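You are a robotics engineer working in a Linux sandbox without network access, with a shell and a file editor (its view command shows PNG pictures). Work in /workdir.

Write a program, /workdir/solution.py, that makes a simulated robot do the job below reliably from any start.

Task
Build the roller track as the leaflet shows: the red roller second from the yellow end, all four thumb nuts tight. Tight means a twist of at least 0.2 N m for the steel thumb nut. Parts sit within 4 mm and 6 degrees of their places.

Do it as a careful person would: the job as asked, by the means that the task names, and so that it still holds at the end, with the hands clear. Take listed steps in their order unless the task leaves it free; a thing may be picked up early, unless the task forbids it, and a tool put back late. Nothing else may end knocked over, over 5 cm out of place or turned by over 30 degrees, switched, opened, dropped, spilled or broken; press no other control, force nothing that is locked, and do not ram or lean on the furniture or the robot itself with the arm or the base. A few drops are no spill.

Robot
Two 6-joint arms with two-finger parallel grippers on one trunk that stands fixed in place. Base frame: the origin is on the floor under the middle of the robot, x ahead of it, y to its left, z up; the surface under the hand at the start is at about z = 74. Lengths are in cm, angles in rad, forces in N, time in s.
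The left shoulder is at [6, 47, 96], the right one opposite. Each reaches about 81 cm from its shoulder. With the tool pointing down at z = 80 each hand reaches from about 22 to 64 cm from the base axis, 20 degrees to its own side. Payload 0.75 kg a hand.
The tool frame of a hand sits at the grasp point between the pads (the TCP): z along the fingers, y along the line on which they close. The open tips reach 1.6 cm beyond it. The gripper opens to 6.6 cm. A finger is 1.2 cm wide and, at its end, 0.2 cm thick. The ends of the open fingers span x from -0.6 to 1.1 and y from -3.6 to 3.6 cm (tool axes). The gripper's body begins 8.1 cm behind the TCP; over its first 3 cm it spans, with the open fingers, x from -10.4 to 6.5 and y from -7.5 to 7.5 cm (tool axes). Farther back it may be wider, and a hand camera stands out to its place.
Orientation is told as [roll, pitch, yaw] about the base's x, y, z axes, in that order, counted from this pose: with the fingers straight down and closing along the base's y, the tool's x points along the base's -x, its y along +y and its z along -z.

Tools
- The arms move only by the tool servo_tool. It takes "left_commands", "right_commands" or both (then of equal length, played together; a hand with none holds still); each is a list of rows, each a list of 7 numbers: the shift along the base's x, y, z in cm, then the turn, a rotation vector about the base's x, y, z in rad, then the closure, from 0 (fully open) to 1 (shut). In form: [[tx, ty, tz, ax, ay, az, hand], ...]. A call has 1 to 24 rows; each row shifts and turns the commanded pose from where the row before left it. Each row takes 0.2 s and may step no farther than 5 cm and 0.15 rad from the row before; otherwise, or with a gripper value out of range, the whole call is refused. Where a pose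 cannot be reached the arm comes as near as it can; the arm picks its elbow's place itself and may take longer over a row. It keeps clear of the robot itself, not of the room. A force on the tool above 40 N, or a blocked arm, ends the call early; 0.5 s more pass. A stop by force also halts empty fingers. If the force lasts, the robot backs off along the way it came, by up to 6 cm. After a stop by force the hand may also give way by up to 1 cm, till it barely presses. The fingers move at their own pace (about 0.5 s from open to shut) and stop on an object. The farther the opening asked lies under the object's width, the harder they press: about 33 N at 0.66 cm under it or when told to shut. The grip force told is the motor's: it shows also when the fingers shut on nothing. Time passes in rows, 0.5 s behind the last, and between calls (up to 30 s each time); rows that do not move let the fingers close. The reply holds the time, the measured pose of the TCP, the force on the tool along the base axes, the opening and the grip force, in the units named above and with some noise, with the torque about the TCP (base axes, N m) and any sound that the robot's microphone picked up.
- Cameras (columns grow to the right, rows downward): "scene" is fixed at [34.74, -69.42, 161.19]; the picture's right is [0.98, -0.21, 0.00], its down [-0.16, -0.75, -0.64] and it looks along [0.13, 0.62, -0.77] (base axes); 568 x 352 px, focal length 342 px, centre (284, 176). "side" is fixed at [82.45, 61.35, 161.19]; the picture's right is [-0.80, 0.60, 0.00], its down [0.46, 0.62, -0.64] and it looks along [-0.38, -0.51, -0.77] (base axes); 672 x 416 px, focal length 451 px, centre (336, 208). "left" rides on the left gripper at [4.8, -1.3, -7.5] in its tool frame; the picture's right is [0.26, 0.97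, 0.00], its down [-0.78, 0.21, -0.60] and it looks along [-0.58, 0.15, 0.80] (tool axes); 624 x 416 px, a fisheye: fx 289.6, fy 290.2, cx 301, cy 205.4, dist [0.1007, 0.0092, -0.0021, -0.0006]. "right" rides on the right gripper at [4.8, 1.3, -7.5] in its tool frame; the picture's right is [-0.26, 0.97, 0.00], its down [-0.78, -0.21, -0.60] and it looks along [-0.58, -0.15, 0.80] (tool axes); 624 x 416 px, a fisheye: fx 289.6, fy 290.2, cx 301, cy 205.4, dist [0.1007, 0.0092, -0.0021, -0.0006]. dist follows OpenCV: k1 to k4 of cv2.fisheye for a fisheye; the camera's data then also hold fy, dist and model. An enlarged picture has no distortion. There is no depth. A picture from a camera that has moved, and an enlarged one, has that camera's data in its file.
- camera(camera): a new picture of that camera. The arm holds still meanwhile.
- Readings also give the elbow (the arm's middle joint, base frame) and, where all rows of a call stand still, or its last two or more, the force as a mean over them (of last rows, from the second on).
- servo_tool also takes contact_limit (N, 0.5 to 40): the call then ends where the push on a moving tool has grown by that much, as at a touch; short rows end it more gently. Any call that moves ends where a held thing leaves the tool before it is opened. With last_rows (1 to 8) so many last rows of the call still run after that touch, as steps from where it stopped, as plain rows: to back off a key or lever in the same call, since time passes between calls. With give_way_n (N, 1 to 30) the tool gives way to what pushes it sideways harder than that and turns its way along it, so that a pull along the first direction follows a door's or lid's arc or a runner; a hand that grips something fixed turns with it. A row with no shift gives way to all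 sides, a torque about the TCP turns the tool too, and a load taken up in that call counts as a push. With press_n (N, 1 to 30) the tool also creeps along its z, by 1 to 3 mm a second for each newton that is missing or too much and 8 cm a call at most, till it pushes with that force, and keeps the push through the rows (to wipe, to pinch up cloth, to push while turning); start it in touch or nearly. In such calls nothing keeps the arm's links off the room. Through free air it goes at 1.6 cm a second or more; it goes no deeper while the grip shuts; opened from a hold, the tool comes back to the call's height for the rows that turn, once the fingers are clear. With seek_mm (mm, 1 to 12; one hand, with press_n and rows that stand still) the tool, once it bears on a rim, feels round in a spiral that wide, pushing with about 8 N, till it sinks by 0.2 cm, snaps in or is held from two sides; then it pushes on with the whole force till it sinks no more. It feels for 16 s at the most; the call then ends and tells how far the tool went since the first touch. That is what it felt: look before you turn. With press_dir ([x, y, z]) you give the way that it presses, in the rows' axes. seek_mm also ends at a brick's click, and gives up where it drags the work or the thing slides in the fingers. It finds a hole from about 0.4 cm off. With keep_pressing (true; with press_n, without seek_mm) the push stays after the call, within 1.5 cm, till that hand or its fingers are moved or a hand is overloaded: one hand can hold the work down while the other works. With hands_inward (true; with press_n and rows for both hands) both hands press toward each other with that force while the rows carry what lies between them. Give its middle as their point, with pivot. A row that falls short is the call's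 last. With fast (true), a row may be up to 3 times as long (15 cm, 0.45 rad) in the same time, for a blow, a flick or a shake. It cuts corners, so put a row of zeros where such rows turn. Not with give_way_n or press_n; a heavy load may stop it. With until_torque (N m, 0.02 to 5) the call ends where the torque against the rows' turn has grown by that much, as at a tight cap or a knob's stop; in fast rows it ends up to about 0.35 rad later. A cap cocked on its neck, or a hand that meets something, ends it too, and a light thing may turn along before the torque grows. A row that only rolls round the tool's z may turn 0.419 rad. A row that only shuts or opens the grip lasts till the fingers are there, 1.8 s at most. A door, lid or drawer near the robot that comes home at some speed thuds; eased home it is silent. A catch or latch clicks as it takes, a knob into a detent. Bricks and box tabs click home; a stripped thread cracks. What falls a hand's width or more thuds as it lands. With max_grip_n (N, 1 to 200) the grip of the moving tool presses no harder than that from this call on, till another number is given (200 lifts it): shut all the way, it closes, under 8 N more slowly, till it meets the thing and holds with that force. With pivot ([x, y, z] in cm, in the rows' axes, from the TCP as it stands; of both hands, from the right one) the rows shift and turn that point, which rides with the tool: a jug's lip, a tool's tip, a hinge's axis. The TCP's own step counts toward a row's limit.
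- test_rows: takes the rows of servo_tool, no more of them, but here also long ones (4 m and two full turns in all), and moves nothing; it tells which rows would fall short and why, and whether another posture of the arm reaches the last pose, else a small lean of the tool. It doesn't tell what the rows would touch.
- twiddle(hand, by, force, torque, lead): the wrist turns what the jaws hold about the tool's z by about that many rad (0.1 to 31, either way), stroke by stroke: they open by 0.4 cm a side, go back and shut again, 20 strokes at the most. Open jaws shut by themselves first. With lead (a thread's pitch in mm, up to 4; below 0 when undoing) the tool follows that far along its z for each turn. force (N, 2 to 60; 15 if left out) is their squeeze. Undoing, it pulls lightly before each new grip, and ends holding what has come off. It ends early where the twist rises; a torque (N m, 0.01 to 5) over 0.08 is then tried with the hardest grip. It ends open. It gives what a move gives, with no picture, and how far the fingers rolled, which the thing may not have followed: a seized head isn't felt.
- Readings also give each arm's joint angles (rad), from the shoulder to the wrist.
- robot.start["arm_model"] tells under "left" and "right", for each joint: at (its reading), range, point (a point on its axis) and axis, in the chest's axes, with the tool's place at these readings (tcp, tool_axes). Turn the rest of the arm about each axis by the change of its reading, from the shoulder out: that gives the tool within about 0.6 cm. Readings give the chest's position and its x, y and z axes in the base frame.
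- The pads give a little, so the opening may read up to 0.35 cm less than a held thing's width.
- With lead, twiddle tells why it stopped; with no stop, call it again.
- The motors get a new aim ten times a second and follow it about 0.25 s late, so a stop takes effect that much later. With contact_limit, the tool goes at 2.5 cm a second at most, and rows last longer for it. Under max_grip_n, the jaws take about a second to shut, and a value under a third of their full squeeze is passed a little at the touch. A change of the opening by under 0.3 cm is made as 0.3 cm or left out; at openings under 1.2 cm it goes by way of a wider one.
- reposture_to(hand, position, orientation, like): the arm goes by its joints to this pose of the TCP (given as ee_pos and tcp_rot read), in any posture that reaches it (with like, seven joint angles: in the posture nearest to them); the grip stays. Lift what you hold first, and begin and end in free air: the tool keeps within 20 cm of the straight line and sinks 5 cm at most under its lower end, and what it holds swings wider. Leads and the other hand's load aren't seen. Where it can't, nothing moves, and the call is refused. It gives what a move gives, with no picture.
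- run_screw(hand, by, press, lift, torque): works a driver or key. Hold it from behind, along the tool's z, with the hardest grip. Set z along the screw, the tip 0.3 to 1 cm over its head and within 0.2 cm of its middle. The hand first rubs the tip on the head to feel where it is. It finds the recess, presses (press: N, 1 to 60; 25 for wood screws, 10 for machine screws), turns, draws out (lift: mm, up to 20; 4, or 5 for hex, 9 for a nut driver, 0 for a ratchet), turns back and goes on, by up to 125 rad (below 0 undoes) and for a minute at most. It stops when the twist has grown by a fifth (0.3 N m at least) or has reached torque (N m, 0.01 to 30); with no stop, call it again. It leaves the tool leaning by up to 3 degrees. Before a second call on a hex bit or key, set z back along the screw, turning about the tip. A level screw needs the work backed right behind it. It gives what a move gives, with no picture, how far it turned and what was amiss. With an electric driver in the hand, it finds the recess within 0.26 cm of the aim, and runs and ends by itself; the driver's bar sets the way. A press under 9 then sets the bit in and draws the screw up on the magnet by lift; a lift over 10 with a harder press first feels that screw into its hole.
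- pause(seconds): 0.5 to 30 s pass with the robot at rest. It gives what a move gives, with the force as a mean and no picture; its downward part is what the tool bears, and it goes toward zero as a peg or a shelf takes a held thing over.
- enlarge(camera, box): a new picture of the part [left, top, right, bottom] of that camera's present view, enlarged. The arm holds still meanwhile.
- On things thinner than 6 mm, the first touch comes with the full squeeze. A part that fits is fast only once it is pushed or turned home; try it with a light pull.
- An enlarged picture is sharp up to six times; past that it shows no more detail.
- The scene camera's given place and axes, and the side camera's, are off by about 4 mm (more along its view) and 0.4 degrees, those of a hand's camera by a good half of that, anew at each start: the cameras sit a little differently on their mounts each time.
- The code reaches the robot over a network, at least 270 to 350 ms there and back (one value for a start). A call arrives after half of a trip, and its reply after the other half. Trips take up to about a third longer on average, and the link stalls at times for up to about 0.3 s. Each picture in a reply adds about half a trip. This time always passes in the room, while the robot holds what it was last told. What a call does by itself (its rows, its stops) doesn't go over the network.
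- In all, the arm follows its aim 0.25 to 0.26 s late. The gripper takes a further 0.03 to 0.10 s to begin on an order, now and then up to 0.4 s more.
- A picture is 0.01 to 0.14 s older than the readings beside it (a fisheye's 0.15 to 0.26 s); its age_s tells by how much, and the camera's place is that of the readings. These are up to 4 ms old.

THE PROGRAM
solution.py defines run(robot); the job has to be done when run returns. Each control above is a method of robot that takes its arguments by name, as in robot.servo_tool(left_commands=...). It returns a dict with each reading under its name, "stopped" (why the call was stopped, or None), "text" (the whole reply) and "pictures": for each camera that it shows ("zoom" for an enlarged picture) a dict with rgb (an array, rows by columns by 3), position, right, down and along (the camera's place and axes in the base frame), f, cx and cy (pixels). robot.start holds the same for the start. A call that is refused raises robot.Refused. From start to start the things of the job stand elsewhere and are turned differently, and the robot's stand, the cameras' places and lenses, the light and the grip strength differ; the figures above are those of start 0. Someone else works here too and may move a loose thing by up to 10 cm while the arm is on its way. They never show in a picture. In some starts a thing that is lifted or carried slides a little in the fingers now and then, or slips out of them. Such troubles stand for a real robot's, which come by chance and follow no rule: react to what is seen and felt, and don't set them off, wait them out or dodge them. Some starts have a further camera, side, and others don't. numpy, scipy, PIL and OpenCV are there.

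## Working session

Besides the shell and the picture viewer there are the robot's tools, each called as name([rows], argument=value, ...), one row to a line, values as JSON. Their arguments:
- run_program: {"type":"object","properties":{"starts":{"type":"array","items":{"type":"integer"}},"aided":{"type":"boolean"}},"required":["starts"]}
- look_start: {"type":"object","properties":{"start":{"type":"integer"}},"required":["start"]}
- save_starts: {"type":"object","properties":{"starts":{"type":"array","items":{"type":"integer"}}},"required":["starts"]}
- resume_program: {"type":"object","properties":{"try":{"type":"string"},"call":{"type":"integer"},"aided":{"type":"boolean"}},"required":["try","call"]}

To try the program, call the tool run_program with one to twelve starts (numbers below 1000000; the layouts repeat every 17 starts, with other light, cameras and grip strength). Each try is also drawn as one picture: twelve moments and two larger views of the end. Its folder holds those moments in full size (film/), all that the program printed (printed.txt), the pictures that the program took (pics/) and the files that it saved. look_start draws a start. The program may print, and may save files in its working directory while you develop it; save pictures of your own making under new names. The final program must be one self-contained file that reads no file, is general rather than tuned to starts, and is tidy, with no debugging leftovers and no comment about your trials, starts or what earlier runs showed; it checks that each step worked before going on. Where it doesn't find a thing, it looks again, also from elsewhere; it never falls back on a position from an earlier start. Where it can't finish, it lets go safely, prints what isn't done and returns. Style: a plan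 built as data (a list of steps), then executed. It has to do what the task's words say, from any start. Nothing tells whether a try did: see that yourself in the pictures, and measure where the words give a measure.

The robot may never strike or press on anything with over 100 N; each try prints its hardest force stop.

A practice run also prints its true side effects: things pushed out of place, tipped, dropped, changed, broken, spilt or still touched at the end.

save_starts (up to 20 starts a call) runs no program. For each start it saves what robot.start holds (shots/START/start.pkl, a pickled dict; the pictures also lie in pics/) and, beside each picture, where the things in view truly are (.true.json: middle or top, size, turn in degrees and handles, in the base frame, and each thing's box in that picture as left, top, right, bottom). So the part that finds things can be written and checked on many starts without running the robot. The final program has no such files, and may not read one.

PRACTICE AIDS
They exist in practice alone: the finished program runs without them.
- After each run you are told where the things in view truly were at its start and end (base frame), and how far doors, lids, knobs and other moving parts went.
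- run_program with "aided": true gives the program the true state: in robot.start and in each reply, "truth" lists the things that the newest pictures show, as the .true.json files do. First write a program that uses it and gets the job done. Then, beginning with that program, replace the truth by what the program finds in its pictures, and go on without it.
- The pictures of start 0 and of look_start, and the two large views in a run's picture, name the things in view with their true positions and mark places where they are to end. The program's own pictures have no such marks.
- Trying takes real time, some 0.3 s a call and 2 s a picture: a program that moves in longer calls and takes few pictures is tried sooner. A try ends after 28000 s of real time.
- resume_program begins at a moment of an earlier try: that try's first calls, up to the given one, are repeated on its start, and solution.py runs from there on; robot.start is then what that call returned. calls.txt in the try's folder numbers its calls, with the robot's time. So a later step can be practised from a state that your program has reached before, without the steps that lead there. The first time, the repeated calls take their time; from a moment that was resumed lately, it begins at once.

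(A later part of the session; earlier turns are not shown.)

```bash
cd /workdir/dev; cat src/c_vision* src/d_arm*
```

```text
# ---------------------------------------------------------------- pictures

# Two convex pieces round one finger, in the tool's axes, with y counted from its pad.
FINGER = (np.array([(0.9, 0, 1.75), (-0.35, 0, 1.85), (0.9, 0.2, 1.75), (-0.35, 0.2, 1.85), (2.1, 0, -3.8),
                    (2.1, 2.3, -3.8), (-2.0, 0, -4.6), (-2.0, 2.3, -4.6)]),
          np.array([(2.1, 0, -3.8), (2.1, 2.4, -3.8), (2.9, 0, -4.7), (2.9, 2.5, -4.7), (2.8, 0, -5.8),
                    (2.8, 2.7, -5.8), (2.1, 0, -7.3), (2.1, 2.7, -7.3), (-2.0, 0, -4.6), (-2.0, 2.7, -4.6),
                    (-2.0, 0.6, -7.5), (-2.0, 2.7, -7.5)]))


class Picture:
    """A picture with its lens. `camera` is where it was taken from, as far as that is known."""

    def __init__(self, shot):
        self.lens = {key: value for key, value in shot.items() if key != "rgb"}
        self.fisheye = shot.get("model") == "fisheye"
        self.rgb = cv2.GaussianBlur(shot["rgb"].astype(np.float32), (0, 0), 0.6)
        self.size = np.array(self.rgb.shape[1::-1])
        self.focal = np.array([shot["f"], shot.get("fy", shot["f"])])
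        self.centre = np.array([shot["cx"], shot["cy"]])
        axes = Rotation.from_matrix(np.array([shot["right"], shot["down"], shot["along"]]).T).as_matrix()
        self.camera = pose(shot["position"], axes)
        self.blind = np.zeros(self.rgb.shape[:2], np.uint8)

    def project(self, points):
        """The pixels of points that are given in the camera's axes."""
        if not self.fisheye:
            return points[..., :2] / np.maximum(points[..., 2:], 0.05) * self.focal + self.centre
        radius = np.maximum(np.hypot(points[..., 0], points[..., 1]), 1e-9)
        angle = np.minimum(np.arctan2(radius, points[..., 2]), 1.5)
        bent = angle * np.polyval([*self.lens["dist"][::-1], 1], angle ** 2)
        return points[..., :2] * (bent / radius)[..., None] * self.focal + self.centre

    def shows(self, pixels, margin=3):
        inside = np.all((pixels >= margin) & (pixels < self.size - margin - 1), axis=-1)
        cells = np.clip(pixels, 0, self.size - 1).astype(int)
        return inside & (self.blind[cells[..., 1], cells[..., 0]] == 0)

    def sample(self, pixels, method=cv2.INTER_LINEAR):
        return cv2.remap(self.rgb, pixels.astype(np.float32), None, method, borderMode=cv2.BORDER_REPLICATE)

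    def edge_score(self, pixels, across, cue, blur):
        """For each row of pixels, how well the picture's slopes there suit edges of these directions and cues."""
        smooth = cv2.GaussianBlur(np.log(self.rgb + 12), (0, 0), blur) * np.float32(blur)
        pixels = pixels.astype(np.float32)
        fall = 0
        for axis in (0, 1):
            slope = cv2.Sobel(smooth, -1, 1 - axis, axis, scale=-0.3) * (self.blind == 0)[..., None]
            fall = fall + cv2.remap(slope, pixels, None, cv2.INTER_LINEAR) * across[:, axis, None].astype(np.float32)
        suits = np.where(cue.any(axis=1), np.einsum("dpc,pc->dp", fall, cue.astype(np.float32)),
                         np.linalg.norm(fall, axis=2) / 3.5)
        return np.clip(suits, -0.1, 0.25).mean(axis=1)

    def unmasked(self):
        result = copy(self)
        result.blind = np.zeros_like(self.blind)
        return result

    def mask_fingers(self, mount, opening, margin):
        self.blind[:] = 0
        for piece, side in itertools.product(FINGER, (-1, 1)):
            corners = (piece + opening / 2 * Y) * (1, side, 1)
            chords = np.linspace(corners[:, None], corners[None], 5).reshape(-1, 3)
            pixels = self.project(carry(inverse(mount), chords))
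            cv2.fillConvexPoly(self.blind, cv2.convexHull(np.clip(pixels, -5000, 5000).round().astype(np.int32)), 1)
        width = 2 * round(margin * self.focal[0]) + 1
        self.blind = cv2.dilate(self.blind, cv2.getStructuringElement(cv2.MORPH_ELLIPSE, (width, width)))
        if self.fisheye:
            columns, rows = np.meshgrid(*map(np.arange, self.size))
            self.blind[np.hypot(columns - self.centre[0], rows - self.centre[1]) > 355] = 1


@dataclass
class Fit:
    """A body's pose in the camera's axes, what the picture tells of it, and the share of its edges that showed."""
    placed: np.ndarray
    information: np.ndarray
    quality: float
    count: int


class Outline:
    """The edges of a shape as they should appear in a picture."""

    def __init__(self, picture, shape, placed, obstacles):
        self.picture = picture
        points, along, off, cue = shape.seen_from(inverse(placed)[:3, 3])
        in_camera = carry(placed, points)
        pixels = picture.project(in_camera)
        keep = picture.shows(pixels) & (in_camera[:, 2] > 0.5)
        for obstacle, where in obstacles:
            keep &= ~obstacle.hides(carry(inverse(where), in_camera), inverse(where)[:3, 3])
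        self.points, self.cue, self.pixels = points[keep], cue[keep], pixels[keep]
        self.along = unit(picture.project(carry(placed, self.points + 0.01 * along[keep])) - self.pixels)
        across = self.along[:, ::-1] * (-1, 1)
        outward = picture.project(carry(placed, self.points + 0.01 * off[keep])) - self.pixels
        self.across = across * np.where(dot(across, outward) < 0, -1, 1)[:, None]

    def profiles(self, reach):
        """Across each edge: the offsets, how well the change there suits the cue, and how strong it is."""
        offsets = np.arange(-reach - 2, reach + 2.01, 0.5)
        line = self.pixels[:, None] + offsets[:, None] * self.across[:, None]
        colours = sum(self.picture.sample(line + step * self.along[:, None]) for step in (-1.3, 0, 1.3)) / 3
        fall = colours[:, :-4] - colours[:, 4:]
        relative = fall / (colours[:, :-4] + colours[:, 4:] + 24) * 2
        suits = np.where(self.cue.any(axis=1)[:, None], dot(relative, self.cue[:, None]),
                         np.linalg.norm(relative, axis=2) / 2)
        return offsets[2:-2], suits, np.linalg.norm(fall, axis=2)

    def match(self, reach):
        """For each edge point, how far off the most likely edge in the picture lies, and whether there is one."""
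        offsets, suits, strength = self.profiles(reach)
        signal = strength if reach <= 2 else suits
        peak = (signal[:, 1:-1] >= signal[:, :-2]) & (signal[:, 1:-1] > signal[:, 2:]) & (suits[:, 1:-1] > 0.04)
        score = peak * np.sqrt(np.clip(suits[:, 1:-1], 0, 0.5)) * np.exp(-(offsets[1:-1] / reach) ** 2)
        best, rows = score.argmax(axis=1), np.arange(len(score))
        before, at, after = (signal[rows, best + step] for step in range(3))
        found = score[rows, best] > 0
        return offsets[best + 1] + found * 0.25 * (before - after) / np.minimum(before - 2 * at + after, -1e-6), found


def pixel_slopes(picture, placed, points):
    """How the pixels of a body's points move with a twist of that body."""
    here = picture.project(carry(placed, points))
    nudged = [picture.project(carry(placed @ from_twist(step), points)) for step in np.eye(6) * 1e-4]
    return np.stack([there - here for there in nudged], axis=-1) / 1e-4


def fit_shape(picture, shape, guess, looseness, reaches=(6, 4, 2.5, 1.5, 1.5), obstacles=(), start=None):
    """Moves a shape from its guessed pose, as far as the covariance allows, until it lies on the picture's edges."""
    prior = np.linalg.inv(looseness)
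    placed = guess if start is None else start
    for reach in reaches:
        outline = Outline(picture, shape, placed, obstacles)
        if len(outline.points) < 12:
            return Fit(guess, np.zeros((6, 6)), 0.0, 0)
        offsets, found = outline.match(reach)
        points, across = outline.points[found], outline.across[found]
        slopes = np.einsum("pij,pi->pj", pixel_slopes(picture, placed, points), across)
        miss, scale = -offsets[found], max(0.5, 0.35 * reach)
        strayed, step = to_twist(inverse(guess) @ placed), np.zeros(6)
        for _ in range(5):
            weights = 1 / (1 + ((miss + slopes @ step) / scale) ** 2) ** 2 / (2 * scale) ** 2
            information = (slopes.T * weights) @ slopes
            step = -np.linalg.solve(information + prior, (slopes.T * weights) @ miss + prior @ strayed)
        placed = placed @ from_twist(step)
    hits = np.sum(np.abs(miss + slopes @ step) < 1.0)
    return Fit(placed, information, hits / len(found), len(found))


def search_shape(picture, shape, guess, looseness, obstacles=(), draws=2500, tries=4, enough=0.75):
    """Like fit_shape, for a guess that may be far off: draws poses by the covariance and fits the likeliest."""
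    outline = Outline(picture, shape, guess, obstacles)
    if len(outline.points) < 12:
        return Fit(guess, np.zeros((6, 6)), 0.0, 0)
    few = np.linspace(0, len(outline.points) - 1, min(len(outline.points), 220)).astype(int)
    slopes = pixel_slopes(picture, guess, outline.points[few]) @ np.linalg.cholesky(looseness)
    width = np.sqrt(np.mean(np.sum(slopes ** 2, axis=(1, 2))))
    if width < 2.5:
        return fit_shape(picture, shape, guess, looseness, obstacles=obstacles)
    random = np.random.default_rng(0)
    steps = 1.3 * random.normal(size=(draws, 6))
    for blur, keep in ((max(1.5, width / 7), 40), (max(1.2, width / 14), 12), (1.0, 12)):
        pixels = outline.pixels[few] + np.einsum("pij,dj->dpi", slopes, steps)
        score = picture.edge_score(pixels, outline.across[few], outline.cue[few], blur) - 0.001 * dot(steps, steps)
        likeliest = np.argsort(-score)[:keep]
        found, places = steps[likeliest], pixels[likeliest]
        steps = np.r_[found, np.repeat(found, 400 // keep + 20, axis=0)]
        steps[keep:] += random.normal(size=steps[keep:].shape) * 0.9 * blur / width
    best, tried = None, []
    for step, place in zip(found, places):
        if len(tried) < tries and all(np.abs(place - other).mean() > 2 for other in tried):
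            tried.append(place)
            start = guess @ from_twist(np.linalg.cholesky(looseness) @ step)
            fit = fit_shape(picture, shape, guess, looseness, (7, 5, 3.5, 2.5, 1.5, 1.5), obstacles, start)
            best = fit if best is None or fit.quality > best.quality else best
            if best.quality > enough:
                break
    return best


# ---------------------------------------------------------------- arms

SHOULDER = {hand: np.array([6.0, 47.0 * SIDE[hand], 96.0]) for hand in HANDS}
UPPER_ARM, FOREARM, HAND_LENGTH = np.array([5.955, 0, 30.0]), 30.0, 19.97
JOINT_LOW = np.array([-1.7, -1.7, 0.48, -1.5, 0.35, -2.9])
JOINT_HIGH = np.array([1.7, 1.18, 3.0, 1.5, 2.15, 2.9])
# How far the command of each joint must lead before friction lets the joint follow.
SLACK = np.array([0.002, 0.014, 0.006, 0.003, 0.004, 0.003])


class Trouble(Exception):
    """A step did not work out."""


def forward(hand, joints):
    """The tool's pose at these joint angles."""
    spin, placed = -SIDE[hand] * Z, pose(SHOULDER[hand])
    links = (0 * Z, UPPER_ARM, FOREARM * Z, 0 * Z, 0 * Z, HAND_LENGTH * Z)
    for axis, angle, link in zip((spin, Y, Y, spin, Y, spin), joints, links):
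        turn = rotation(axis * angle)
        placed = placed @ pose(turn @ link, turn)
    return placed


def backward(hand, tool):
    """The joint angles, elbow up, for a pose of the tool; out of reach, those of the stretched arm."""
    wrist = tool[:3, 3] - HAND_LENGTH * tool[:3, 2] - SHOULDER[hand]
    upper, far = np.linalg.norm(UPPER_ARM), np.linalg.norm(wrist)
    waist, slope = np.arctan2(wrist[1], wrist[0]), np.arccos(wrist[2] / far)
    shoulder = slope - np.arccos(min(1, (upper ** 2 + far ** 2 - FOREARM ** 2) / (2 * upper * far)))
    forearm = slope + np.arccos(min(1, (FOREARM ** 2 + far ** 2 - upper ** 2) / (2 * FOREARM * far)))
    shoulder -= np.arctan2(UPPER_ARM[0], UPPER_ARM[2])
    rest = (rotation(waist * Z) @ rotation(forearm * Y)).T @ tool[:3, :3]
    spin = -SIDE[hand]
    return np.array([spin * waist, shoulder, forearm - shoulder, spin * np.arctan2(rest[1, 2], rest[0, 2]),
                     np.arccos(np.clip(rest[2, 2], -1, 1)), spin * np.arctan2(rest[2, 1], -rest[2, 0])])


def within_reach(hand, tool):
    """The pose, drawn in toward the shoulder if the arm would be stretched."""
    wrist = tool[:3, 3] - HAND_LENGTH * tool[:3, 2] - SHOULDER[hand]
    excess = np.linalg.norm(wrist[:2]) - np.sqrt(59.7 ** 2 - wrist[2] ** 2)
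    return shifted(tool, -max(excess, 0) * unit(wrist * (1, 1, 0)))


def leaned(hand, tool):
    """The pose, with the hand leaning back toward the shoulder as far as the arm's length asks."""
    axis = np.cross(unit((tool[:3, 3] - SHOULDER[hand]) * (1, 1, 0)), Z)
    for lean in np.arange(0, 0.9, 0.03):
        result = pose(tool[:3, 3], rotation(axis * lean) @ tool[:3, :3])
        if np.linalg.norm(result[:3, 3] - HAND_LENGTH * result[:3, 2] - SHOULDER[hand]) < 58.5:
            break
    return within_reach(hand, result)


def upright_tool(position, yaw=0.0, pitch=0.0):
    return pose(position, rotation(yaw * Z) @ rotation(pitch * Y) @ DOWN)


def read_tool(reply, hand):
    return pose(reply[hand + "_ee_pos"], Rotation.from_euler("xyz", reply[hand + "_tcp_rot"]).as_matrix() @ DOWN)


def eased(count):
    """The shares of a way after each row, for a move of about so many rows that begins and ends gently."""
    lengths = np.ones(int(np.ceil(count))) if count < 1.3 else np.r_[0.4, np.ones(int(np.ceil(count - 0.7))), 0.35]
    return np.cumsum(lengths) / max(lengths.sum(), 1)


class Calibration:
    """A Kalman filter over the frame's place and each arm's errors: joint zeros, stand and camera mount."""

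    ARM = {"left": slice(0, 18), "right": slice(18, 36)}
    FRAME = slice(36, 39)

    def __init__(self, start):
        self.nominal_mount = {hand: inverse(read_tool(start, hand)) @ Picture(start["pictures"][hand]).camera
                              for hand in HANDS}
        self.state = np.zeros(39)
        sizes = np.r_[0.04, 0.008, 0.008, 0.07, 0.04, 0.06, [0.25] * 3, [0.003] * 3, [0.2] * 3, [0.004] * 3]
        self.covariance = np.diag(np.r_[sizes, sizes, 1, 1, 0.03] ** 2)
        for hand in HANDS:
            # The errors of the joints turn the hand, but leave its fingertips within some millimetres.
            joints = backward(hand, read_tool(start, hand))
            self.correct(self.slopes(lambda: self.tool(hand, joints))[:3], np.zeros(3), np.eye(3) / 0.9 ** 2)

    def stand(self, hand):
        shoulder = pose(SHOULDER[hand])
        return shoulder @ from_twist(self.state[self.ARM[hand]][6:12]) @ inverse(shoulder)

    def tool(self, hand, joints):
        """Where the tool truly is when the joints read so."""
        return self.stand(hand) @ forward(hand, joints + self.state[self.ARM[hand]][:6])

    def joints(self, hand, tool):
        return backward(hand, inverse(self.stand(hand)) @ tool) - self.state[self.ARM[hand]][:6]

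    def mount(self, hand):
        return self.nominal_mount[hand] @ from_twist(self.state[self.ARM[hand]][12:])

    def camera(self, hand, joints):
        return self.tool(hand, joints) @ self.mount(hand)

    def frame(self):
        return flat(*self.state[self.FRAME])

    def put_frame(self, placed, shift, turn):
        self.state[self.FRAME] = *placed[:2, 3], heading(placed)
        self.covariance[self.FRAME] = self.covariance[:, self.FRAME] = 0
        self.loosen_frame(shift, turn)

    def loosen_frame(self, shift, turn):
        self.covariance[self.FRAME, self.FRAME] += np.diag([shift, shift, turn]) ** 2

    def slopes(self, locate):
        """How a pose that follows from the state moves with it, in the pose's own axes."""
        back, result = inverse(locate()), np.zeros((6, len(self.state)))
        for index in range(len(self.state)):
            self.state[index] += 1e-5
            change = back @ locate()
            self.state[index] -= 1e-5
            result[:, index] = np.r_[change[:3, 3], change[2, 1], change[0, 2], change[1, 0]] / 1e-5
        return result

    def looseness(self, locate):
        slopes = self.slopes(locate)
        return slopes @ self.covariance @ slopes.T

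    def correct(self, slopes, surprise, information):
        shared = self.covariance @ slopes.T
        gain = shared @ information @ np.linalg.inv(np.eye(len(surprise)) + slopes @ shared @ information)
        self.state += gain @ surprise
        self.covariance -= gain @ shared.T
        self.covariance = (self.covariance + self.covariance.T) / 2

    def observe(self, locate, fit):
        """Takes in a fit of the body whose pose in the camera's axes `locate` predicts."""
        unmodelled = spread(0.035, 0.002, inverse(fit.placed))
        information = fit.information @ np.linalg.inv(np.eye(6) + unmodelled @ fit.information)
        state, covariance = self.state.copy(), self.covariance.copy()
        for _ in range(3):
            slopes = self.slopes(locate)
            surprise = to_twist(inverse(locate()) @ fit.placed) + slopes @ (self.state - state)
            self.state, self.covariance = state.copy(), covariance.copy()
            self.correct(slopes, surprise, information)


class Arm:
    """One arm: its readings, its commanded joint angles, and how far these lead the readings against friction."""

    def __init__(self, rig, hand):
        self.rig, self.hand = rig, hand
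        self.command, self.lead = self.joints, np.zeros(6)
        self.closure = 0.0

    @property
    def joints(self):
        return backward(self.hand, read_tool(self.rig.reply, self.hand))

    @property
    def tool(self):
        return self.rig.calibration.tool(self.hand, self.joints)

    @property
    def opening(self):
        return self.rig.reply[self.hand + "_grip_width"]

    def line(self, start, goal, step):
        """Joint angles, row by row, along a straight line."""
        length, turn = np.linalg.norm(np.reshape(to_twist(inverse(start) @ goal), (2, 3)), axis=1)
        return [self.rig.calibration.joints(self.hand, between(start, goal, share))
                for share in eased(max(length / step, turn / 0.1))]

    def arc(self, start, goal, step, lever, bulge=0.0):
        """Poses, row by row, along an arc round the shoulder; what the hand holds stays level."""
        ends = [self.rig.calibration.joints(self.hand, tool) for tool in (start, goal)]
        turn = goal[:3, :3] @ start[:3, :3].T
        yaw = np.arctan2(turn[1, 0] - turn[0, 1], turn[0, 0] + turn[1, 1])
        by_joints = -SIDE[self.hand] * (ends[1] - ends[0]) @ (1, 0, 0, 0, 0, -1)
        yaw = by_joints + wrapped(yaw - by_joints)
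        tilt = rotation_vector(rotation(-yaw * Z) @ turn)
        first, last = (np.array([np.hypot(x, y), np.arctan2(y, x), z])
                       for x, y, z in (start[:3, 3] - SHOULDER[self.hand], goal[:3, 3] - SHOULDER[self.hand]))
        length = np.linalg.norm(np.abs(last - first) * (1, max(first[0], last[0]), 1) + 2.5 * abs(bulge) * X)
        tools = []
        for share in eased(max(length, np.linalg.norm(tilt + yaw * Z) * lever) / step):
            radius, bearing, height = first + share * (last - first) + bulge * np.sin(np.pi * share) * X
            tool = pose(SHOULDER[self.hand] + (radius * np.cos(bearing), radius * np.sin(bearing), height),
                        rotation(share * yaw * Z) @ rotation(share * tilt) @ start[:3, :3])
            tools.append(within_reach(self.hand, tool))
        return tools

    def through(self, tools):
        return [self.rig.calibration.joints(self.hand, within_reach(self.hand, tool)) for tool in tools]

    def route(self, goal, height, step=4.0):
        """Joint angles that lead up to a safe height, across, and down to a pose."""
        start = self.tool
        up, over = (within_reach(self.hand, shifted(tool, max(height - tool[2, 3], 0) * Z)) for tool in (start, goal))
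        across = self.through(self.arc(up, over, step, step / 0.135))
        return self.line(start, up, 2.5) + across + self.line(over, goal, 2.5)

    def commands(self, path):
        """The joint angles with their leads, from the present ones on, that bring the arm along a path."""
        result, before, lead = [self.joints + self.lead], self.joints, np.clip(self.lead, -SLACK, SLACK)
        for joints in path:
            moves = np.abs(joints - before) > (0.0003, 0.0006, 0.001, 0.0012, 0.0015, 0.0015)
            lead = np.where(moves, np.sign(joints - before) * SLACK, lead)
            before = np.where(moves, joints, before)
            result.append(before + lead)
        return result

    def rows(self, commands):
        poses, rows = [forward(self.hand, self.command + joints - commands[0]) for joints in commands], []
        for before, after in zip(poses, poses[1:]):
            row = np.r_[after[:3, 3] - before[:3, 3], rotation_vector(after[:3, :3] @ before[:3, :3].T)]
            parts = int(max(np.linalg.norm(row[:3]) / 4.9, np.linalg.norm(row[3:]) / 0.148)) + 1
            rows += [[*(row / parts).tolist(), self.closure]] * parts
        return rows

    def still(self, count=1):
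        return [[0.0] * 6 + [self.closure]] * count

    def follow(self, path, touching=False):
        self.rig.play({self: self.commands(path)}, touching)

    def move(self, goal, step=2.0, touching=False):
        self.follow(self.line(self.tool, goal, step), touching)

    def settle(self, goal, tolerance, lever=4.0, tries=4):
        """Moves on until the fingertips, and what lies a lever's length from them, are level with a pose."""
        for _ in range(tries):
            tool = self.tool
            turn = rotation_vector(tool[:3, :3] @ goal[:3, :3].T)
            if np.linalg.norm(np.r_[(tool - goal)[:3, 3] * (1, 1, 0.5), lever * turn * (0.3, 0.3, 1)]) < tolerance:
                break
            self.move(goal)

    def order_opening(self, opening):
        """The fingers go to this opening with the next move."""
        self.closure = float(np.clip(1 - opening / FULL_OPENING, 0, 1))

    def open_to(self, opening):
        self.order_opening(opening)
        self.rig.play({self: [self.joints + self.lead]}, touching=True)

    def relax(self):
        """Takes the lead out of the command, so that friction alone holds the joints where they are."""
        self.rig.play({self: [self.joints + self.lead, self.joints]})

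    def fix_command(self):
        """Commands the present pose afresh, so that it is known exactly. The hand must be in free air."""
        tool = forward(self.hand, self.command)
        self.command = backward(self.hand, tool)
        self.rig.call("reposture_to", hand=self.hand, position=tool[:3, 3].tolist(),
                      orientation=Rotation.from_matrix(tool[:3, :3] @ DOWN).as_euler("xyz").tolist(),
                      like=np.insert(self.command, 2, 0).tolist())

    def roll(self, angle, step=0.4, rest=0, **stop):
        """Sets the fingers as ordered, then turns the wrist alone to an angle that grows clockwise."""
        turn = angle + SIDE[self.hand] * self.command[5]
        count = int(abs(turn) / step) + 1
        row = [0.0, 0.0, 0.0, *(forward(self.hand, self.command)[:3, 2] * turn / count).tolist(), self.closure]
        rows = self.still() + [row] * count + self.still(rest)
        stopped = self.rig.call("servo_tool", **{self.hand + "_commands": rows}, **stop)["stopped"]
        self.command[5], self.lead[5] = -SIDE[self.hand] * angle, 0
        if stopped:
            self.command, self.lead = self.joints, np.zeros(6)
        return stopped

    def look(self):
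        """A picture of the hand's camera, with its true place."""
        picture = Picture(self.rig.call("camera", camera=self.hand)["pictures"][self.hand])
        picture.mask_fingers(self.rig.calibration.mount(self.hand), self.opening, 0.03)
        picture.hand, picture.joints, picture.fits = self.hand, self.joints, []
        return picture


class Rig:
    """The robot with both arms."""

    def __init__(self, robot):
        self.robot, self.reply = robot, robot.start
        self.calibration = Calibration(robot.start)
        self.arms = {hand: Arm(self, hand) for hand in HANDS}

    def call(self, tool, **arguments):
        try:
            reply = getattr(self.robot, tool)(**arguments)
        except self.robot.Refused as refusal:
            raise Trouble(f"a call was refused: {refusal}") from refusal
        if "left_ee_pos" in reply:
            self.reply = reply
        return reply

    def move(self, goals, step):
        """Moves the arms together, each along a straight line."""
        self.play({arm: arm.commands(arm.line(arm.tool, goal, step)) for arm, goal in goals.items()})

    def play(self, commands, touching=False):
        """Plays commanded joint angles on one arm or both. In touch, what the arm lags is kept as its strain."""
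        rows = {arm: arm.rows(joints) for arm, joints in commands.items()}
        count = max(1, *map(len, rows.values()))
        rows = {arm.hand + "_commands": own + arm.still(count - len(own)) for arm, own in rows.items()}
        for first in range(0, count, 24):
            stopped = self.call("servo_tool", **{key: own[first:first + 24] for key, own in rows.items()})["stopped"]
            if stopped:
                for arm in commands:
                    arm.command, arm.lead = arm.joints, np.zeros(6)
                raise Trouble(f"a move was stopped: {stopped}")
        for arm, joints in commands.items():
            arm.command, arm.lead = arm.command + joints[-1] - joints[0], wrapped(joints[-1] - arm.joints)
            if not touching:
                arm.lead = np.clip(arm.lead, -SLACK, SLACK)
```

```bash
cd /workdir/dev; cat src/e_bench* src/e_overview*
```

```text
# ---------------------------------------------------------------- the table and what lies on it

CELL, CORNER, GRID = 0.25, np.array([14.0, -72.0]), (260, 576)
CLEARANCE = 1.8
CELL_PLACES = np.stack(np.meshgrid(*[np.arange(count) * CELL for count in GRID], indexing="ij"), axis=-1) + CORNER


@dataclass(eq=False)
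class Part:
    kind: Kind
    seat: np.ndarray            # its place in the frame's axes
    placed: np.ndarray = None   # where it lies, once it has been found
    held: np.ndarray = None     # its pose in the tool's axes, while it is in a hand
    holder: Arm = None          # the arm that last took it
    taken: np.ndarray = None    # the tool's pose when it did
    opening: float = None       # what the opening read then
    mounted: bool = False
    tight: bool = False


def misplacement(kind, placed, wanted):
    """How far a part lies from a place, and by what angle; turns that leave it as it is do not count."""
    axes = (0, 2) if kind.round_about is None else (kind.round_about,)
    return np.linalg.norm((placed - wanted)[:3, 3]), \
        max(np.linalg.norm(np.cross(placed[:3, axis], wanted[:3, axis])) for axis in axes)


def cell_values(grid, points):
    cells = np.clip(np.round((points[..., :2] - CORNER) / CELL).astype(int), 0, np.subtract(GRID, 1))
    return grid[cells[..., 0], cells[..., 1]]


def footprint(placed, length, width):
    corners = np.array([(1, 1, 0), (1, -1, 0), (-1, -1, 0), (-1, 1, 0)]) * (length / 2, width / 2, 0)
    return carry(placed, corners)[:, :2]


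def paint(grid, corners, value):
    cells = np.round((corners - CORNER)[:, ::-1] / CELL * 16).astype(np.int32)
    cv2.fillConvexPoly(grid, cv2.convexHull(cells), value, shift=4)


def distances(taken):
    return cv2.distanceTransform((taken == 0).astype(np.uint8), cv2.DIST_L2, 5) * CELL


def grown(mask, margin):
    return distances(mask) <= margin


def despeckled(mask, cells):
    return cv2.morphologyEx(mask.astype(np.uint8), cv2.MORPH_OPEN, np.ones((cells, cells)))


def hand_points(opening):
    """Points on the underside of the fingers and of the gripper's body, in the tool's axes."""
    rise, along, out = (axis.ravel() for axis in np.meshgrid(np.linspace(0, 6.5, 14), np.linspace(-1, 1, 5), (0, 1)))
    finger = np.c_[0.28 + along * (0.6 + 0.28 * rise), opening / 2 + out * (0.2 + 0.37 * rise), FINGERTIP - rise]
    body = np.stack(np.meshgrid(np.arange(-10.5, 7, 0.7), np.arange(-7.7, 8, 0.7), -7.3), axis=-1).reshape(-1, 3)
    return np.concatenate([finger, finger * (1, -1, 1), body])


def clear_rise(tool, least, heights):
    """How high above a pose the wide open hand clears all things."""
    points = carry(tool, hand_points(FULL_OPENING + 1))
    return max(least, np.max(cell_values(heights, points) - points[:, 2]) + 1.0)


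@dataclass
class Hold:
    """A way to carry a part: the tool's poses where it takes the part and where it leaves it."""
    cost: float
    hand: str
    take: np.ndarray
    leave: np.ndarray


class Bench:
    """What is known of the table: its extent, what stands fixed on it, the frame and the parts."""

    def __init__(self, calibration):
        self.calibration = calibration
        self.parts = [Part(kind, seat) for kind, seats in LEAFLET.items() for seat in seats]
        self.table = np.zeros(GRID, np.uint8)
        self.ground = np.full(GRID, TABLE, np.float32)
        self.lane = np.zeros(GRID, np.uint8)
        self.way = None

    def lying(self, but=None):
        return [part for part in self.parts
                if part is not but and part.held is None and self.place_of(part) is not None]

    def missing(self):
        return [part for part in self.parts if self.place_of(part) is None]

    def loose(self, kind):
        return [part for part in self.parts if part.kind is kind and not part.mounted]

    def map_ground(self, bare, dark):
        """Notes what is neither bare table, nor the frame, nor a part: the roller rests and the leaflet."""
        movable, near = np.zeros(GRID, np.uint8), np.zeros(GRID, np.uint8)
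        paint(movable, footprint(self.calibration.frame(), 2 * FRAME_LENGTH, 2 * FRAME_OUTER), 1)
        for part in self.lying():
            on_rest = part.kind.round_about == 0 and not part.mounted and np.mean(cell_values(
                dark, carry(part.placed, np.array([(x, y, 0) for x in (-3, 0, 3) for y in (-2.3, 2.3)])))) > 0.4
            paint(near if on_rest else movable, footprint(self.place_of(part), *part.kind.size[:2]), 1)
        rests = despeckled((dark | near) & ~grown(movable, 0.3), 13)
        taken = despeckled(~bare & ~grown(movable, 2.5) | grown(rests, 0.2), 5) > 0
        leaning = np.where(grown(rests, 4) | grown(movable, 4), 0, 1.7 * (CELL_PLACES[..., 0] - 64))
        self.ground = (TABLE + (taken | (self.table == 0)) * np.maximum(leaning, 0.7)).astype(np.float32)

    def seat_of(self, part):
        """Where a part rests on the frame; a nut that has not been screwed down rests on top of the thread."""
        return shifted(self.calibration.frame() @ part.seat, (part.kind is NUT and not part.tight) * THREAD * Z)

    def place_of(self, part):
        return self.seat_of(part) if part.mounted else part.placed

    def heights(self, without=None):
        """How high things stand on each cell."""
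        frame, grid = self.calibration.frame(), np.full(GRID, TABLE, np.float32)
        blocks = [(TABLE + WALL_TOP, footprint(frame @ pose(side * STUD_Y * Y), 34, 2.3)) for side in (-1, 1)]
        blocks += [(TABLE + PIN_TOP, footprint(frame @ pose((x, y, 0)), 1, 1))
                   for x in (-BAR_X, BAR_X) for y in (-PIN_Y, PIN_Y)]
        blocks += [(TABLE + BAR_TOP, footprint(frame @ pose(x * X), 2.4, 15)) for x in (-BAR_X, BAR_X)]
        blocks += [(TABLE + STUD_TOP, footprint(frame @ pose((x, y, 0)), 0.9, 0.9))
                   for x in (-STUD_X, STUD_X) for y in (-STUD_Y, STUD_Y)]
        for part in self.lying(without):
            placed, (length, width, height) = self.place_of(part), part.kind.size
            if part.kind.round_about == 0:
                blocks += [(placed[2, 3] + up * height, footprint(placed, long * length, wide * width)) for
                           up, wide, long in ((0.1, 0.95, 0.85), (0.35, 0.65, 0.85), (0.5, 0.3, 0.85), (0.12, 0.25, 1))]
            else:
                hull = carry(placed, part.kind.hull())
                blocks.append((hull[:, 2].max(), hull[:, :2]))
        for height, corners in sorted(blocks, key=lambda block: block[0]):
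            paint(grid, corners, height)
        return np.maximum(grid, self.ground * self.table)

    @staticmethod
    def propped(kind, placed, heights):
        """The pose in which a long part, let down over a place, comes to rest on what stands there."""
        along, slopes = np.linspace(-0.5, 0.5, 50) * kind.size[0], np.linspace(-0.4, 0.4, 81)
        under = cell_values(heights, carry(placed, along[:, None] * X)) - TABLE
        under = under - (kind.round_about == 0) * (np.abs(along) > 7.1) * (1.5 - AXLE_RADIUS)
        rises = np.max(under - slopes[:, None] * along, axis=1)
        pitch = rotation(np.cross(placed[:3, 0], Z) * np.arctan(slopes[rises.argmin()]))
        return pose(placed[:3, 3] + rises.min() * Z, pitch @ placed[:3, :3])

    def tool_cost(self, hand, tool, heights, points):
        """How awkward a pose is for an arm; infinite if it, or the way down to it, is out of reach."""
        joints = np.array([self.calibration.joints(hand, shifted(tool, rise * Z)) for rise in (0, 4)])
        wrist = tool[:3, 3] - HAND_LENGTH * tool[:3, 2]
        if np.any(joints < JOINT_LOW) or np.any(joints > JOINT_HIGH) or (wrist[0] < 20 and abs(wrist[1]) < 27):
            return np.inf
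        points = carry(tool, points)
        overlap = max(0.0, np.max(cell_values(heights, points) - points[:, 2]))
        return 2 * max(0.0, 0.75 - joints[:, 2].min()) + 0.05 * joints[0, 5] ** 2 + 3 * overlap

    def best_tool(self, hand, kind, placed, grip, heights, points):
        """The least awkward pose of the tool, with its cost, that has this grip on a part that lies so."""
        tools = [(placed @ spin @ grip, lean) for spin, lean in kind.spins()]
        return min(((self.tool_cost(hand, tool, heights, points) + 4 * lean ** 2, tool) for tool, lean in tools),
                   key=lambda option: option[0])

    def hold(self, hand, part, start, target, mounting=False):
        """The best way for a hand to carry a part from one place to another; None if there is none.

        A rail that need not be aimed at the studs is better taken by its middle, where its weight cannot swing it.
        """
        kind, best, heights = part.kind, None, self.heights(part)
        points = hand_points(kind.size[1] + 1.2), hand_points(kind.size[1] + 0.4)
        steps = 0 if mounting and kind is NUT else 3 if mounting else 5
        offsets = (0, kind.offset / 2, kind.offset) if kind is RAIL and not mounting else (kind.offset,)
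        for offset, tilt in itertools.product(offsets, sorted(np.arange(-steps, steps + 1) * 0.12, key=abs)):
            cost, grip, tools = 6 * tilt ** 2 + 0.4 * (offset - offsets[0]), kind.grip(tilt, offset), []
            for placed, fingers in zip((start, target), points):
                if cost < (best.cost if best else 8):
                    extra, tool = self.best_tool(hand, kind, kind.upright(placed), grip, heights, fingers)
                    cost, tools = cost + extra, tools + [tool]
            if cost < (best.cost if best else 8):
                best = Hold(cost, hand, *tools)
        return best

    def best_hold(self, part, start, target, mounting=False):
        holds = [self.hold(hand, part, start, target, mounting) for hand in HANDS]
        return min(filter(None, holds), key=lambda hold: hold.cost, default=None)

    def turning_hold(self, part, lie):
        """The best way to lift a tipped part and lay it down turned toward upright, or else where it can be turned."""
        kind, heights, holds, tip = part.kind, self.heights(part), [], pose(axes=rotation(lie))
        points, grips = hand_points(np.ptp(kind.hull() @ tip[1, :3]) + 1.0), kind.tipped_grips(lie)
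        level, turns = part.placed @ inverse(tip), np.arange(12) * np.pi / 6
        alike = [level @ flat(0, 0, turn, 0) @ tip for turn in turns[::1 if lie == FLIPPED else 12 if kind is NUT else 6]]

        pivot = int(len(grips) > 2)

        def laid(spots, lie):
            return [kind.tipped(*spot[:2, 3], heading(level) + turn, lie) for spot in spots for turn in turns]

        def options(hand, places):
            """For each place and each grip: the tool's pose and its cost; and whether the part has room there."""
            tools = np.array([[placed @ grip for grip, _ in grips] for placed in places])
            costs = np.array([[self.tool_cost(hand, tool, heights, points) for tool in row] for row in tools])
            free = [cell_values(heights, carry(placed, kind.hull() * 1.3)).max() < TABLE + 0.1 for placed in places]
            return tools, costs + [(lean - 0.65) ** 2 / 2 for _, lean in grips], np.where(free, 0, np.inf)[:, None]

        for hand in HANDS:
            spots = [part.placed] + self.spots(part, (hand,), 50, False)[6:]
            takes, taking, _ = options(hand, alike)
            turned, turning, turned_room = options(hand, laid(spots, kind.righting.get(lie, UPRIGHT)))
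            moved, moving, moved_room = options(hand, laid(spots, lie))
            onward = 3 + np.min(moving + np.min(turning + turned_room, axis=0), axis=1, keepdims=True)
            leaves, leaving = np.r_[turned, moved], np.r_[turning + turned_room, moving + moved_room + onward]
            takes = takes[taking.argmin(axis=0), np.arange(len(grips))]
            swing, travel = (np.linalg.norm((leaves - takes)[..., :2, axis], axis=-1) for axis in (pivot, 3))
            costs = taking.min(axis=0) + leaving + 0.02 * travel + 0.01 * kind.size[0] * swing
            best = np.unravel_index(costs.argmin(), costs.shape)
            holds.append(Hold(costs[best], hand, takes[best[1]], leaves[best]))
        return min((hold for hold in holds if hold.cost < 12), key=lambda hold: hold.cost, default=None)

    def low_way(self, arm, part, goal):
        """Poses along the lowest arc on which a held part clears all things, and would not fall off the table."""
        hull = carry(part.held, part.kind.hull())
        sway = np.abs(hull[:, :1]) * (0, 0.06, 0.06 + 0.016 * abs(part.held[0, 3]))
        points = np.r_[hand_points(arm.opening), hull + sway, hull + sway * (1, -1, 1)]
        heights = cv2.dilate(self.heights(), cv2.getStructuringElement(cv2.MORPH_ELLIPSE, (15, 15)))
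        inland, lever, ways = distances(self.table == 0), max(14, np.abs(points[:, 0]).max()), []
        for bulge in (0, -4, 4, -8, 8, -13, 13):
            tools = [arm.tool] + arm.arc(arm.tool, goal, 2.0, lever, bulge)
            needed = np.array([tool[2, 3] + CLEARANCE + np.max(cell_values(heights, moved) - moved[:, 2])
                               for tool in tools for moved in [carry(tool, points)]])
            rows = np.arange(len(tools))
            levels = np.max(needed - 2.0 * np.maximum(np.abs(rows[:, None] - rows) - 1, 0), axis=1)
            tools = [shifted(tool, (level - tool[2, 3]) * Z) for tool, level in zip(tools, levels)]
            places = np.array([(tool @ part.held)[:3, 3] for tool in tools])
            cramped = np.maximum(0, 24 - np.linalg.norm(places[:, :2] - SHOULDER[arm.hand][:2], axis=1))
            near_edge = np.maximum(0, 9 - cell_values(inland, places))
            over_things = cell_values(heights, places) - TABLE
            ways.append((np.sum(places[:, 2] - TABLE + 2 * near_edge + 20 * cramped + 3 * over_things), tools))
        return min(ways, key=lambda way: way[0])[1]

    def in_lane(self, part, placed):
        points = carry(placed, np.linspace(-0.5, 0.5, 20)[:, None] * (part.kind.size[0] - part.kind.size[1]) * X)
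        return cell_values(distances(self.lane), points).min() < part.kind.size[1] / 2 + 1.0

    def spots(self, part, hands, reach, off_lane):
        """Free places for a part, the best first, that lie within the reach of these hands."""
        length, width, height = part.kind.size
        taken = np.uint8(np.maximum(self.heights(part), self.ground) > TABLE + 0.1)
        for other in self.lying(part):
            if other.kind.round_about == 0 and not other.mounted:
                paint(taken, footprint(other.placed, other.kind.size[0] + 1, other.kind.size[1] + 2.5), 1)
        room = distances(taken)
        lane_room = distances(self.lane) if off_lane else np.full(GRID, 99.0)
        x, y, yaw = (axis.ravel() for axis in np.meshgrid(np.arange(24, 60, 1.5), np.arange(-60, 61, 1.5),
                                                          np.arange(12 if length > width else 1) * np.pi / 12))
        middles = np.stack([x, y], axis=1)
        along = np.linspace(-0.5, 0.5, int(length))[:, None] * (length - width)
        points = middles[:, None] + along * np.stack([np.cos(yaw), np.sin(yaw)], axis=1)[:, None]
        gaps = cell_values(room, points) - width / 2
        pinched = np.abs(along[:, 0]) < part.kind.offset + 2.5
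        spans = np.array([np.linalg.norm(middles - SHOULDER[hand][:2], axis=1) for hand in hands])
        usable = (gaps.min(axis=1) > 1.0) & (gaps[:, pinched].min(axis=1) > 1.6) & (spans.max(axis=0) < reach) \
            & (spans.min(axis=0) > 24) & (cell_values(lane_room, points).min(axis=1) > width / 2 + 2.3)
        cost = 0.02 * np.linalg.norm(middles - part.placed[:2, 3], axis=1) \
            + 0.3 * np.maximum(spans.max(axis=0) - 54, 0) \
            - 0.5 * np.minimum(gaps.min(axis=1), 2.5) - 0.5 * np.minimum(gaps[:, pinched].min(axis=1), 3.5) \
            - 0.08 * np.minimum(cell_values(distances(self.table == 0), middles), 12)
        order = [index for index in np.argsort(np.where(usable, cost, np.inf))[:40] if usable[index]]
        return [flat(x[index], y[index], yaw[index], TABLE + height / 2) for index in order[:6] + order[6::6]]

    def plan_drag(self):
        """Finds where upright hands reach all four studs, and a way there that passes the roller rests."""
        start = self.calibration.frame()
        fixed = ((self.ground > TABLE) & (distances(self.table == 0) > 1.5) | ~grown(self.table, 3)).astype(np.uint8)
        room, overhang = distances(fixed), distances(self.table)
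        corners = np.c_[footprint(np.eye(4), 2 * FRAME_LENGTH, 2 * FRAME_OUTER), np.zeros(4)]
        rim = np.linspace(corners, np.roll(corners, 1, axis=0), 40).reshape(-1, 3)
        needed = min(0.9, cell_values(room, carry(start, rim)).min() - 0.2)
        square = np.pi / 2 * np.sign(heading(start))
        options = []
        for x, y, yaw in itertools.product(np.arange(31, 43, 0.5), np.arange(-8, 9), np.linspace(-0.18, 0.18, 7)):
            place = flat(x, y, square + yaw)
            studs = carry(place, corners * (STUD_X / FRAME_LENGTH, STUD_Y / FRAME_OUTER, 0))[:, None, :2]
            span = np.linalg.norm(studs - [SHOULDER[hand][:2] for hand in HANDS], axis=2).min(axis=1).max()
            gap = cell_values(room, carry(place, rim)).min()
            if gap > needed:
                options.append((max(span - 55, 0) ** 2 + 0.05 * (y - 0.5) ** 2 + 40 * yaw ** 2 - min(gap, 4) / 2
                                + 3 * cell_values(overhang, carry(place, corners * 1.1)).max(), place))
        for _, place in sorted(options, key=lambda option: option[0]):
            for share in (0, 0.4, 0.7, 1):
                via = shifted(start, share * (place[0, 3] - start[0, 3]) * X)
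                way = [between(*ends, part) for ends in ((start, via), (via, place)) for part in np.linspace(0, 1, 12)]
                if min(cell_values(room, carry(placed, rim)).min() for placed in way) > min(needed, 0.8):
                    self.lane[:] = 0
                    for placed in way:
                        paint(self.lane, carry(placed, corners)[:, :2], 1)
                    self.way = [start, via, place] if share else [start, place]
                    return
        raise Trouble("there is no room to draw the frame nearer")

    def frame_is_near(self):
        if self.way is None or self.lane.any():
            return False
        short_by = np.linalg.norm((self.calibration.frame() - self.way[-1])[:2, 3])
        return short_by < 2 or any(part.mounted for part in self.parts)

    def target(self, part):
        """Where a part belongs once the frame has been drawn nearer."""
        return (self.way[-1] if self.lane.any() else self.calibration.frame()) @ part.seat

    def ready_cost(self, part, placed):
        """How awkward it is to mount a part straight from a place; infinite if it lies in the frame's way."""
        hold = None if self.in_lane(part, placed) else self.best_hold(part, placed, self.target(part), mounting=True)
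        return hold.cost if hold else np.inf

    def next_spot(self, part):
        """Where to lay a part that is not ready: a place to mount it from, or else one where both hands reach."""
        mounter = self.best_hold(part, self.target(part), self.target(part), mounting=True)
        if mounter is None:
            raise Trouble(f"the place of the {part.kind.name} is out of reach")

        def taking_cost(placed):
            hold = self.hold(mounter.hand, part, placed, placed)
            return hold.cost if hold else np.inf

        options, now = [], taking_cost(part.placed)
        for hands, reach, off_lane in ((("left",), 57, True), (("right",), 57, True), (HANDS, 58, True),
                                       (HANDS, 58, False), (HANDS, 66, False)):
            for spot in self.spots(part, hands, reach, off_lane):
                first = self.best_hold(part, part.placed, spot)
                if first:
                    relay = taking_cost(spot)
                    onward = min(self.ready_cost(part, spot), 2.0 + relay if relay < now - 1.0 else np.inf)
                    options.append((first.cost + onward, spot))
        return min(options, key=lambda option: option[0], default=(np.inf, None))


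# ---------------------------------------------------------------- finding things

# Blueness and greenness: of the table under white light, and of each colour counted from the table's.
TABLE_TONE = np.array([-0.3, 0.06])
TONES = {"table": (0, 0), "grey": (0.29, -0.05), "red": (-0.53, -0.42), "yellow": (-0.66, 0.31), "blue": (0.92, -0.12)}


def table_tone(samples):
    """The table's tone under the present light: the one by which most samples are either table or grey."""
    def explained(table):
        return sum(np.sum(np.all(np.abs(samples - table - TONES[name]) < (0.06, 0.15), axis=1)) * weight
                   for name, weight in (("table", 1), ("grey", 0.9)))

    table = max(TABLE_TONE + np.linspace(-0.22, 0.22, 23)[:, None] * (1, 0), key=explained)
    for radius in (0.14, 0.1, 0.06):
        table = np.median(np.r_[[table], samples[np.linalg.norm(samples - table, axis=1) < radius]], axis=0)
    return table


def local_mean(values, weights):
    """The weighted mean round each pixel, taken from farther off where there is no weight nearby."""
    total, weight = (cv2.blur(layer, (71, 71)) + 0.1 * cv2.blur(layer, (211, 211))
                     for layer in (values * weights, weights))
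    return total / weight


def box(length, width, x=0.0, y=0.0):
    return lambda along, across: (np.abs(along - x) < length / 2) & (np.abs(np.abs(across) - y) < width / 2)


def band(length, width, inner, outer):
    """The strip round a bar with round ends, between two distances from it."""
    def inside(along, across):
        gap = np.hypot(np.maximum(np.abs(along) - (length - width) / 2, 0), across) - width / 2
        return (gap > inner) & (gap < outer)
    return inside


def match_template(layers, span, yaws, stride=1):
    """For each cell, the best sum over the layers of their mean under their pattern, and the yaw that gives it."""
    offsets = np.arange(-int(span / CELL / stride), int(span / CELL / stride) + 1) * CELL * stride
    x, y = np.meshgrid(offsets, offsets, indexing="ij")
    scores = []
    for yaw in yaws:
        axes = x * np.cos(yaw) + y * np.sin(yaw), y * np.cos(yaw) - x * np.sin(yaw)
        scores.append(sum(cv2.filter2D(layer[::stride, ::stride], -1, np.float32(inside(*axes) / inside(*axes).sum()),
                                       borderType=cv2.BORDER_REPLICATE) for layer, inside in layers))
    return np.max(scores, axis=0), yaws[np.argmax(scores, axis=0)]


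def best_places(kind, scores, yaws, free, count, rise=0.0):
    """The free places with the highest scores, one after the other, each with its score."""
    (length, width, height), scores = kind.size, scores.copy()
    for _ in range(count):
        best = np.unravel_index(np.argmax(scores * free), GRID)
        guess = flat(*CELL_PLACES[best], yaws[best], TABLE + rise + (1.9 if kind.round_about == 0 else height / 2))
        yield scores[best], guess
        paint(scores, footprint(guess, 1.3 * length + 0.5, width + 1.3), 0)


class View:
    """A picture, sorted by colour and laid flat over the table's cells, but for those that a screen hides."""

    def __init__(self, picture, camera, screen=None, screen_place=np.eye(4)):
        self.picture, self.camera, self.layouts = picture, camera, {}
        self.screen, self.screen_view = screen or Shape(), inverse(screen_place)
        red, green, blue = np.moveaxis(np.log(picture.rgb + 4), -1, 0)
        tones = np.stack([blue - red, green - (red + blue) / 2], axis=-1)
        rows, columns, weights = self.layout(TABLE)
        middle = (weights > 0) & (np.abs(CELL_PLACES - (45, 0)) < (18, 52)).all(axis=-1)
        table = table_tone(tones[rows[middle], columns[middle]])
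        gaps = np.stack([np.linalg.norm((tones - table - tone) * (1, 1.5), axis=-1) for tone in TONES.values()])
        self.masks = {name: (gaps.argmin(axis=0) == index) & (gaps[index] < (0.12 if name == "table" else 0.45))
                      for index, name in enumerate(TONES)}
        brightness = green - local_mean(green, np.float32(self.masks["table"] & (picture.blind == 0)) + 1e-4)
        self.masks["light"] = self.masks["grey"] & (brightness > -0.3)
        self.masks["dark"] = self.masks["grey"] & (brightness < -0.18)

    def layout(self, height):
        """The pixel of each cell at a height, and how well the cell is seen."""
        if height not in self.layouts:
            cells = np.dstack([CELL_PLACES, np.full(GRID, height)])
            points = carry(inverse(self.camera), cells)
            pixels = self.picture.project(points)
            eye = (self.screen_view @ self.camera)[:3, 3]
            hidden = self.screen.hides(carry(self.screen_view, cells.reshape(-1, 3)), eye)
            steepness = (self.camera[2, 3] - height) / np.linalg.norm(points, axis=-1)
            weights = (self.picture.shows(pixels) & ~hidden.reshape(GRID)) * steepness ** 10
            columns, rows = np.moveaxis(np.clip(pixels.round(), 0, self.picture.size - 1).astype(np.int16), -1, 0)
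            self.layouts = {height: (rows, columns, np.float32(weights))}
        return self.layouts[height]

    def flat(self, colour, height):
        rows, columns, weights = self.layout(height)
        return self.masks[colour][rows, columns] * weights, weights

    def frame_guess(self):
        """The likeliest place of the frame in this one picture, and its score."""
        def evidence(colour, height):
            shown, weights = self.flat(colour, TABLE + height)
            return np.float32(2 * (shown > 0) - 1.0) * (weights > 0.01)

        layers = [(2 * evidence("grey", WALL_TOP), box(2 * FRAME_LENGTH, 2.3, y=STUD_Y)),
                  (evidence("yellow", BAR_TOP), box(2.4, 2 * FRAME_INNER, BAR_X)),
                  (evidence("grey", BAR_TOP), box(2.4, 2 * FRAME_INNER, -BAR_X)),
                  (evidence("table", 0) * 2, box(24, 8))]
        scores, yaws = match_template(layers, 20, np.arange(72) * np.pi / 36, 3)
        best = np.unravel_index(scores.argmax(), scores.shape)
        return scores[best] / 6, flat(*CELL_PLACES[::3, ::3][best], yaws[best])


class Overview:
    """Several views taken together."""

    def __init__(self, views):
        self.views = views

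    def share(self, colour, height):
        """For each cell at a height, the share of the views that show this colour there."""
        shown, weights = np.sum([view.flat(colour, height) for view in self.views], axis=0)
        return shown / (weights + 1e-6)

    def bare(self):
        """The cells where any view shows the table itself, and the whole extent of the table."""
        bare = np.any([view.flat("table", TABLE)[0] > 0.002 for view in self.views], axis=0)
        sure = despeckled(self.share("table", TABLE) > 0.5, 9)
        labels, extent = cv2.connectedComponents(sure)[1], np.zeros(GRID, np.uint8)
        areas = np.bincount(labels[np.abs(CELL_PLACES[..., 1]) < 45]) * CELL ** 2
        ahead = np.isin(labels, np.flatnonzero(areas > 200)) & (labels > 0)
        if not ahead.any():
            raise Trouble("the table is not seen")
        paint(extent, CELL_PLACES[ahead], 1)
        extent[[0, -1]] = extent[:, [0, -1]] = 0
        return bare, extent

    def candidates(self, kind, rise=0.0):
        """For each cell, how well a part of this kind with its middle there suits the colours, and its yaw."""
        length, width, height = kind.size
        if kind.round_about == 0:
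            core = self.share(kind.colour, TABLE + rise + 2.4)
            layers = [(core, box(12.6, 2.0)), (-core, band(13.2, 3, 0.4, 1.2))]
        else:
            core, table = (self.share(colour, TABLE + rise + height) for colour in (kind.colour, "table"))
            around = table - 1 if kind.colour in ("grey", "dark") else -0.4 * core
            layers = [(core, band(length, width, -2, -0.2)), (around, band(length, width, 0.5, 1.2))]
        count = 1 if kind is NUT else 2 * round(length) + 12
        return match_template(layers, length / 2 + 1.5, np.arange(count) * np.pi / count)
```

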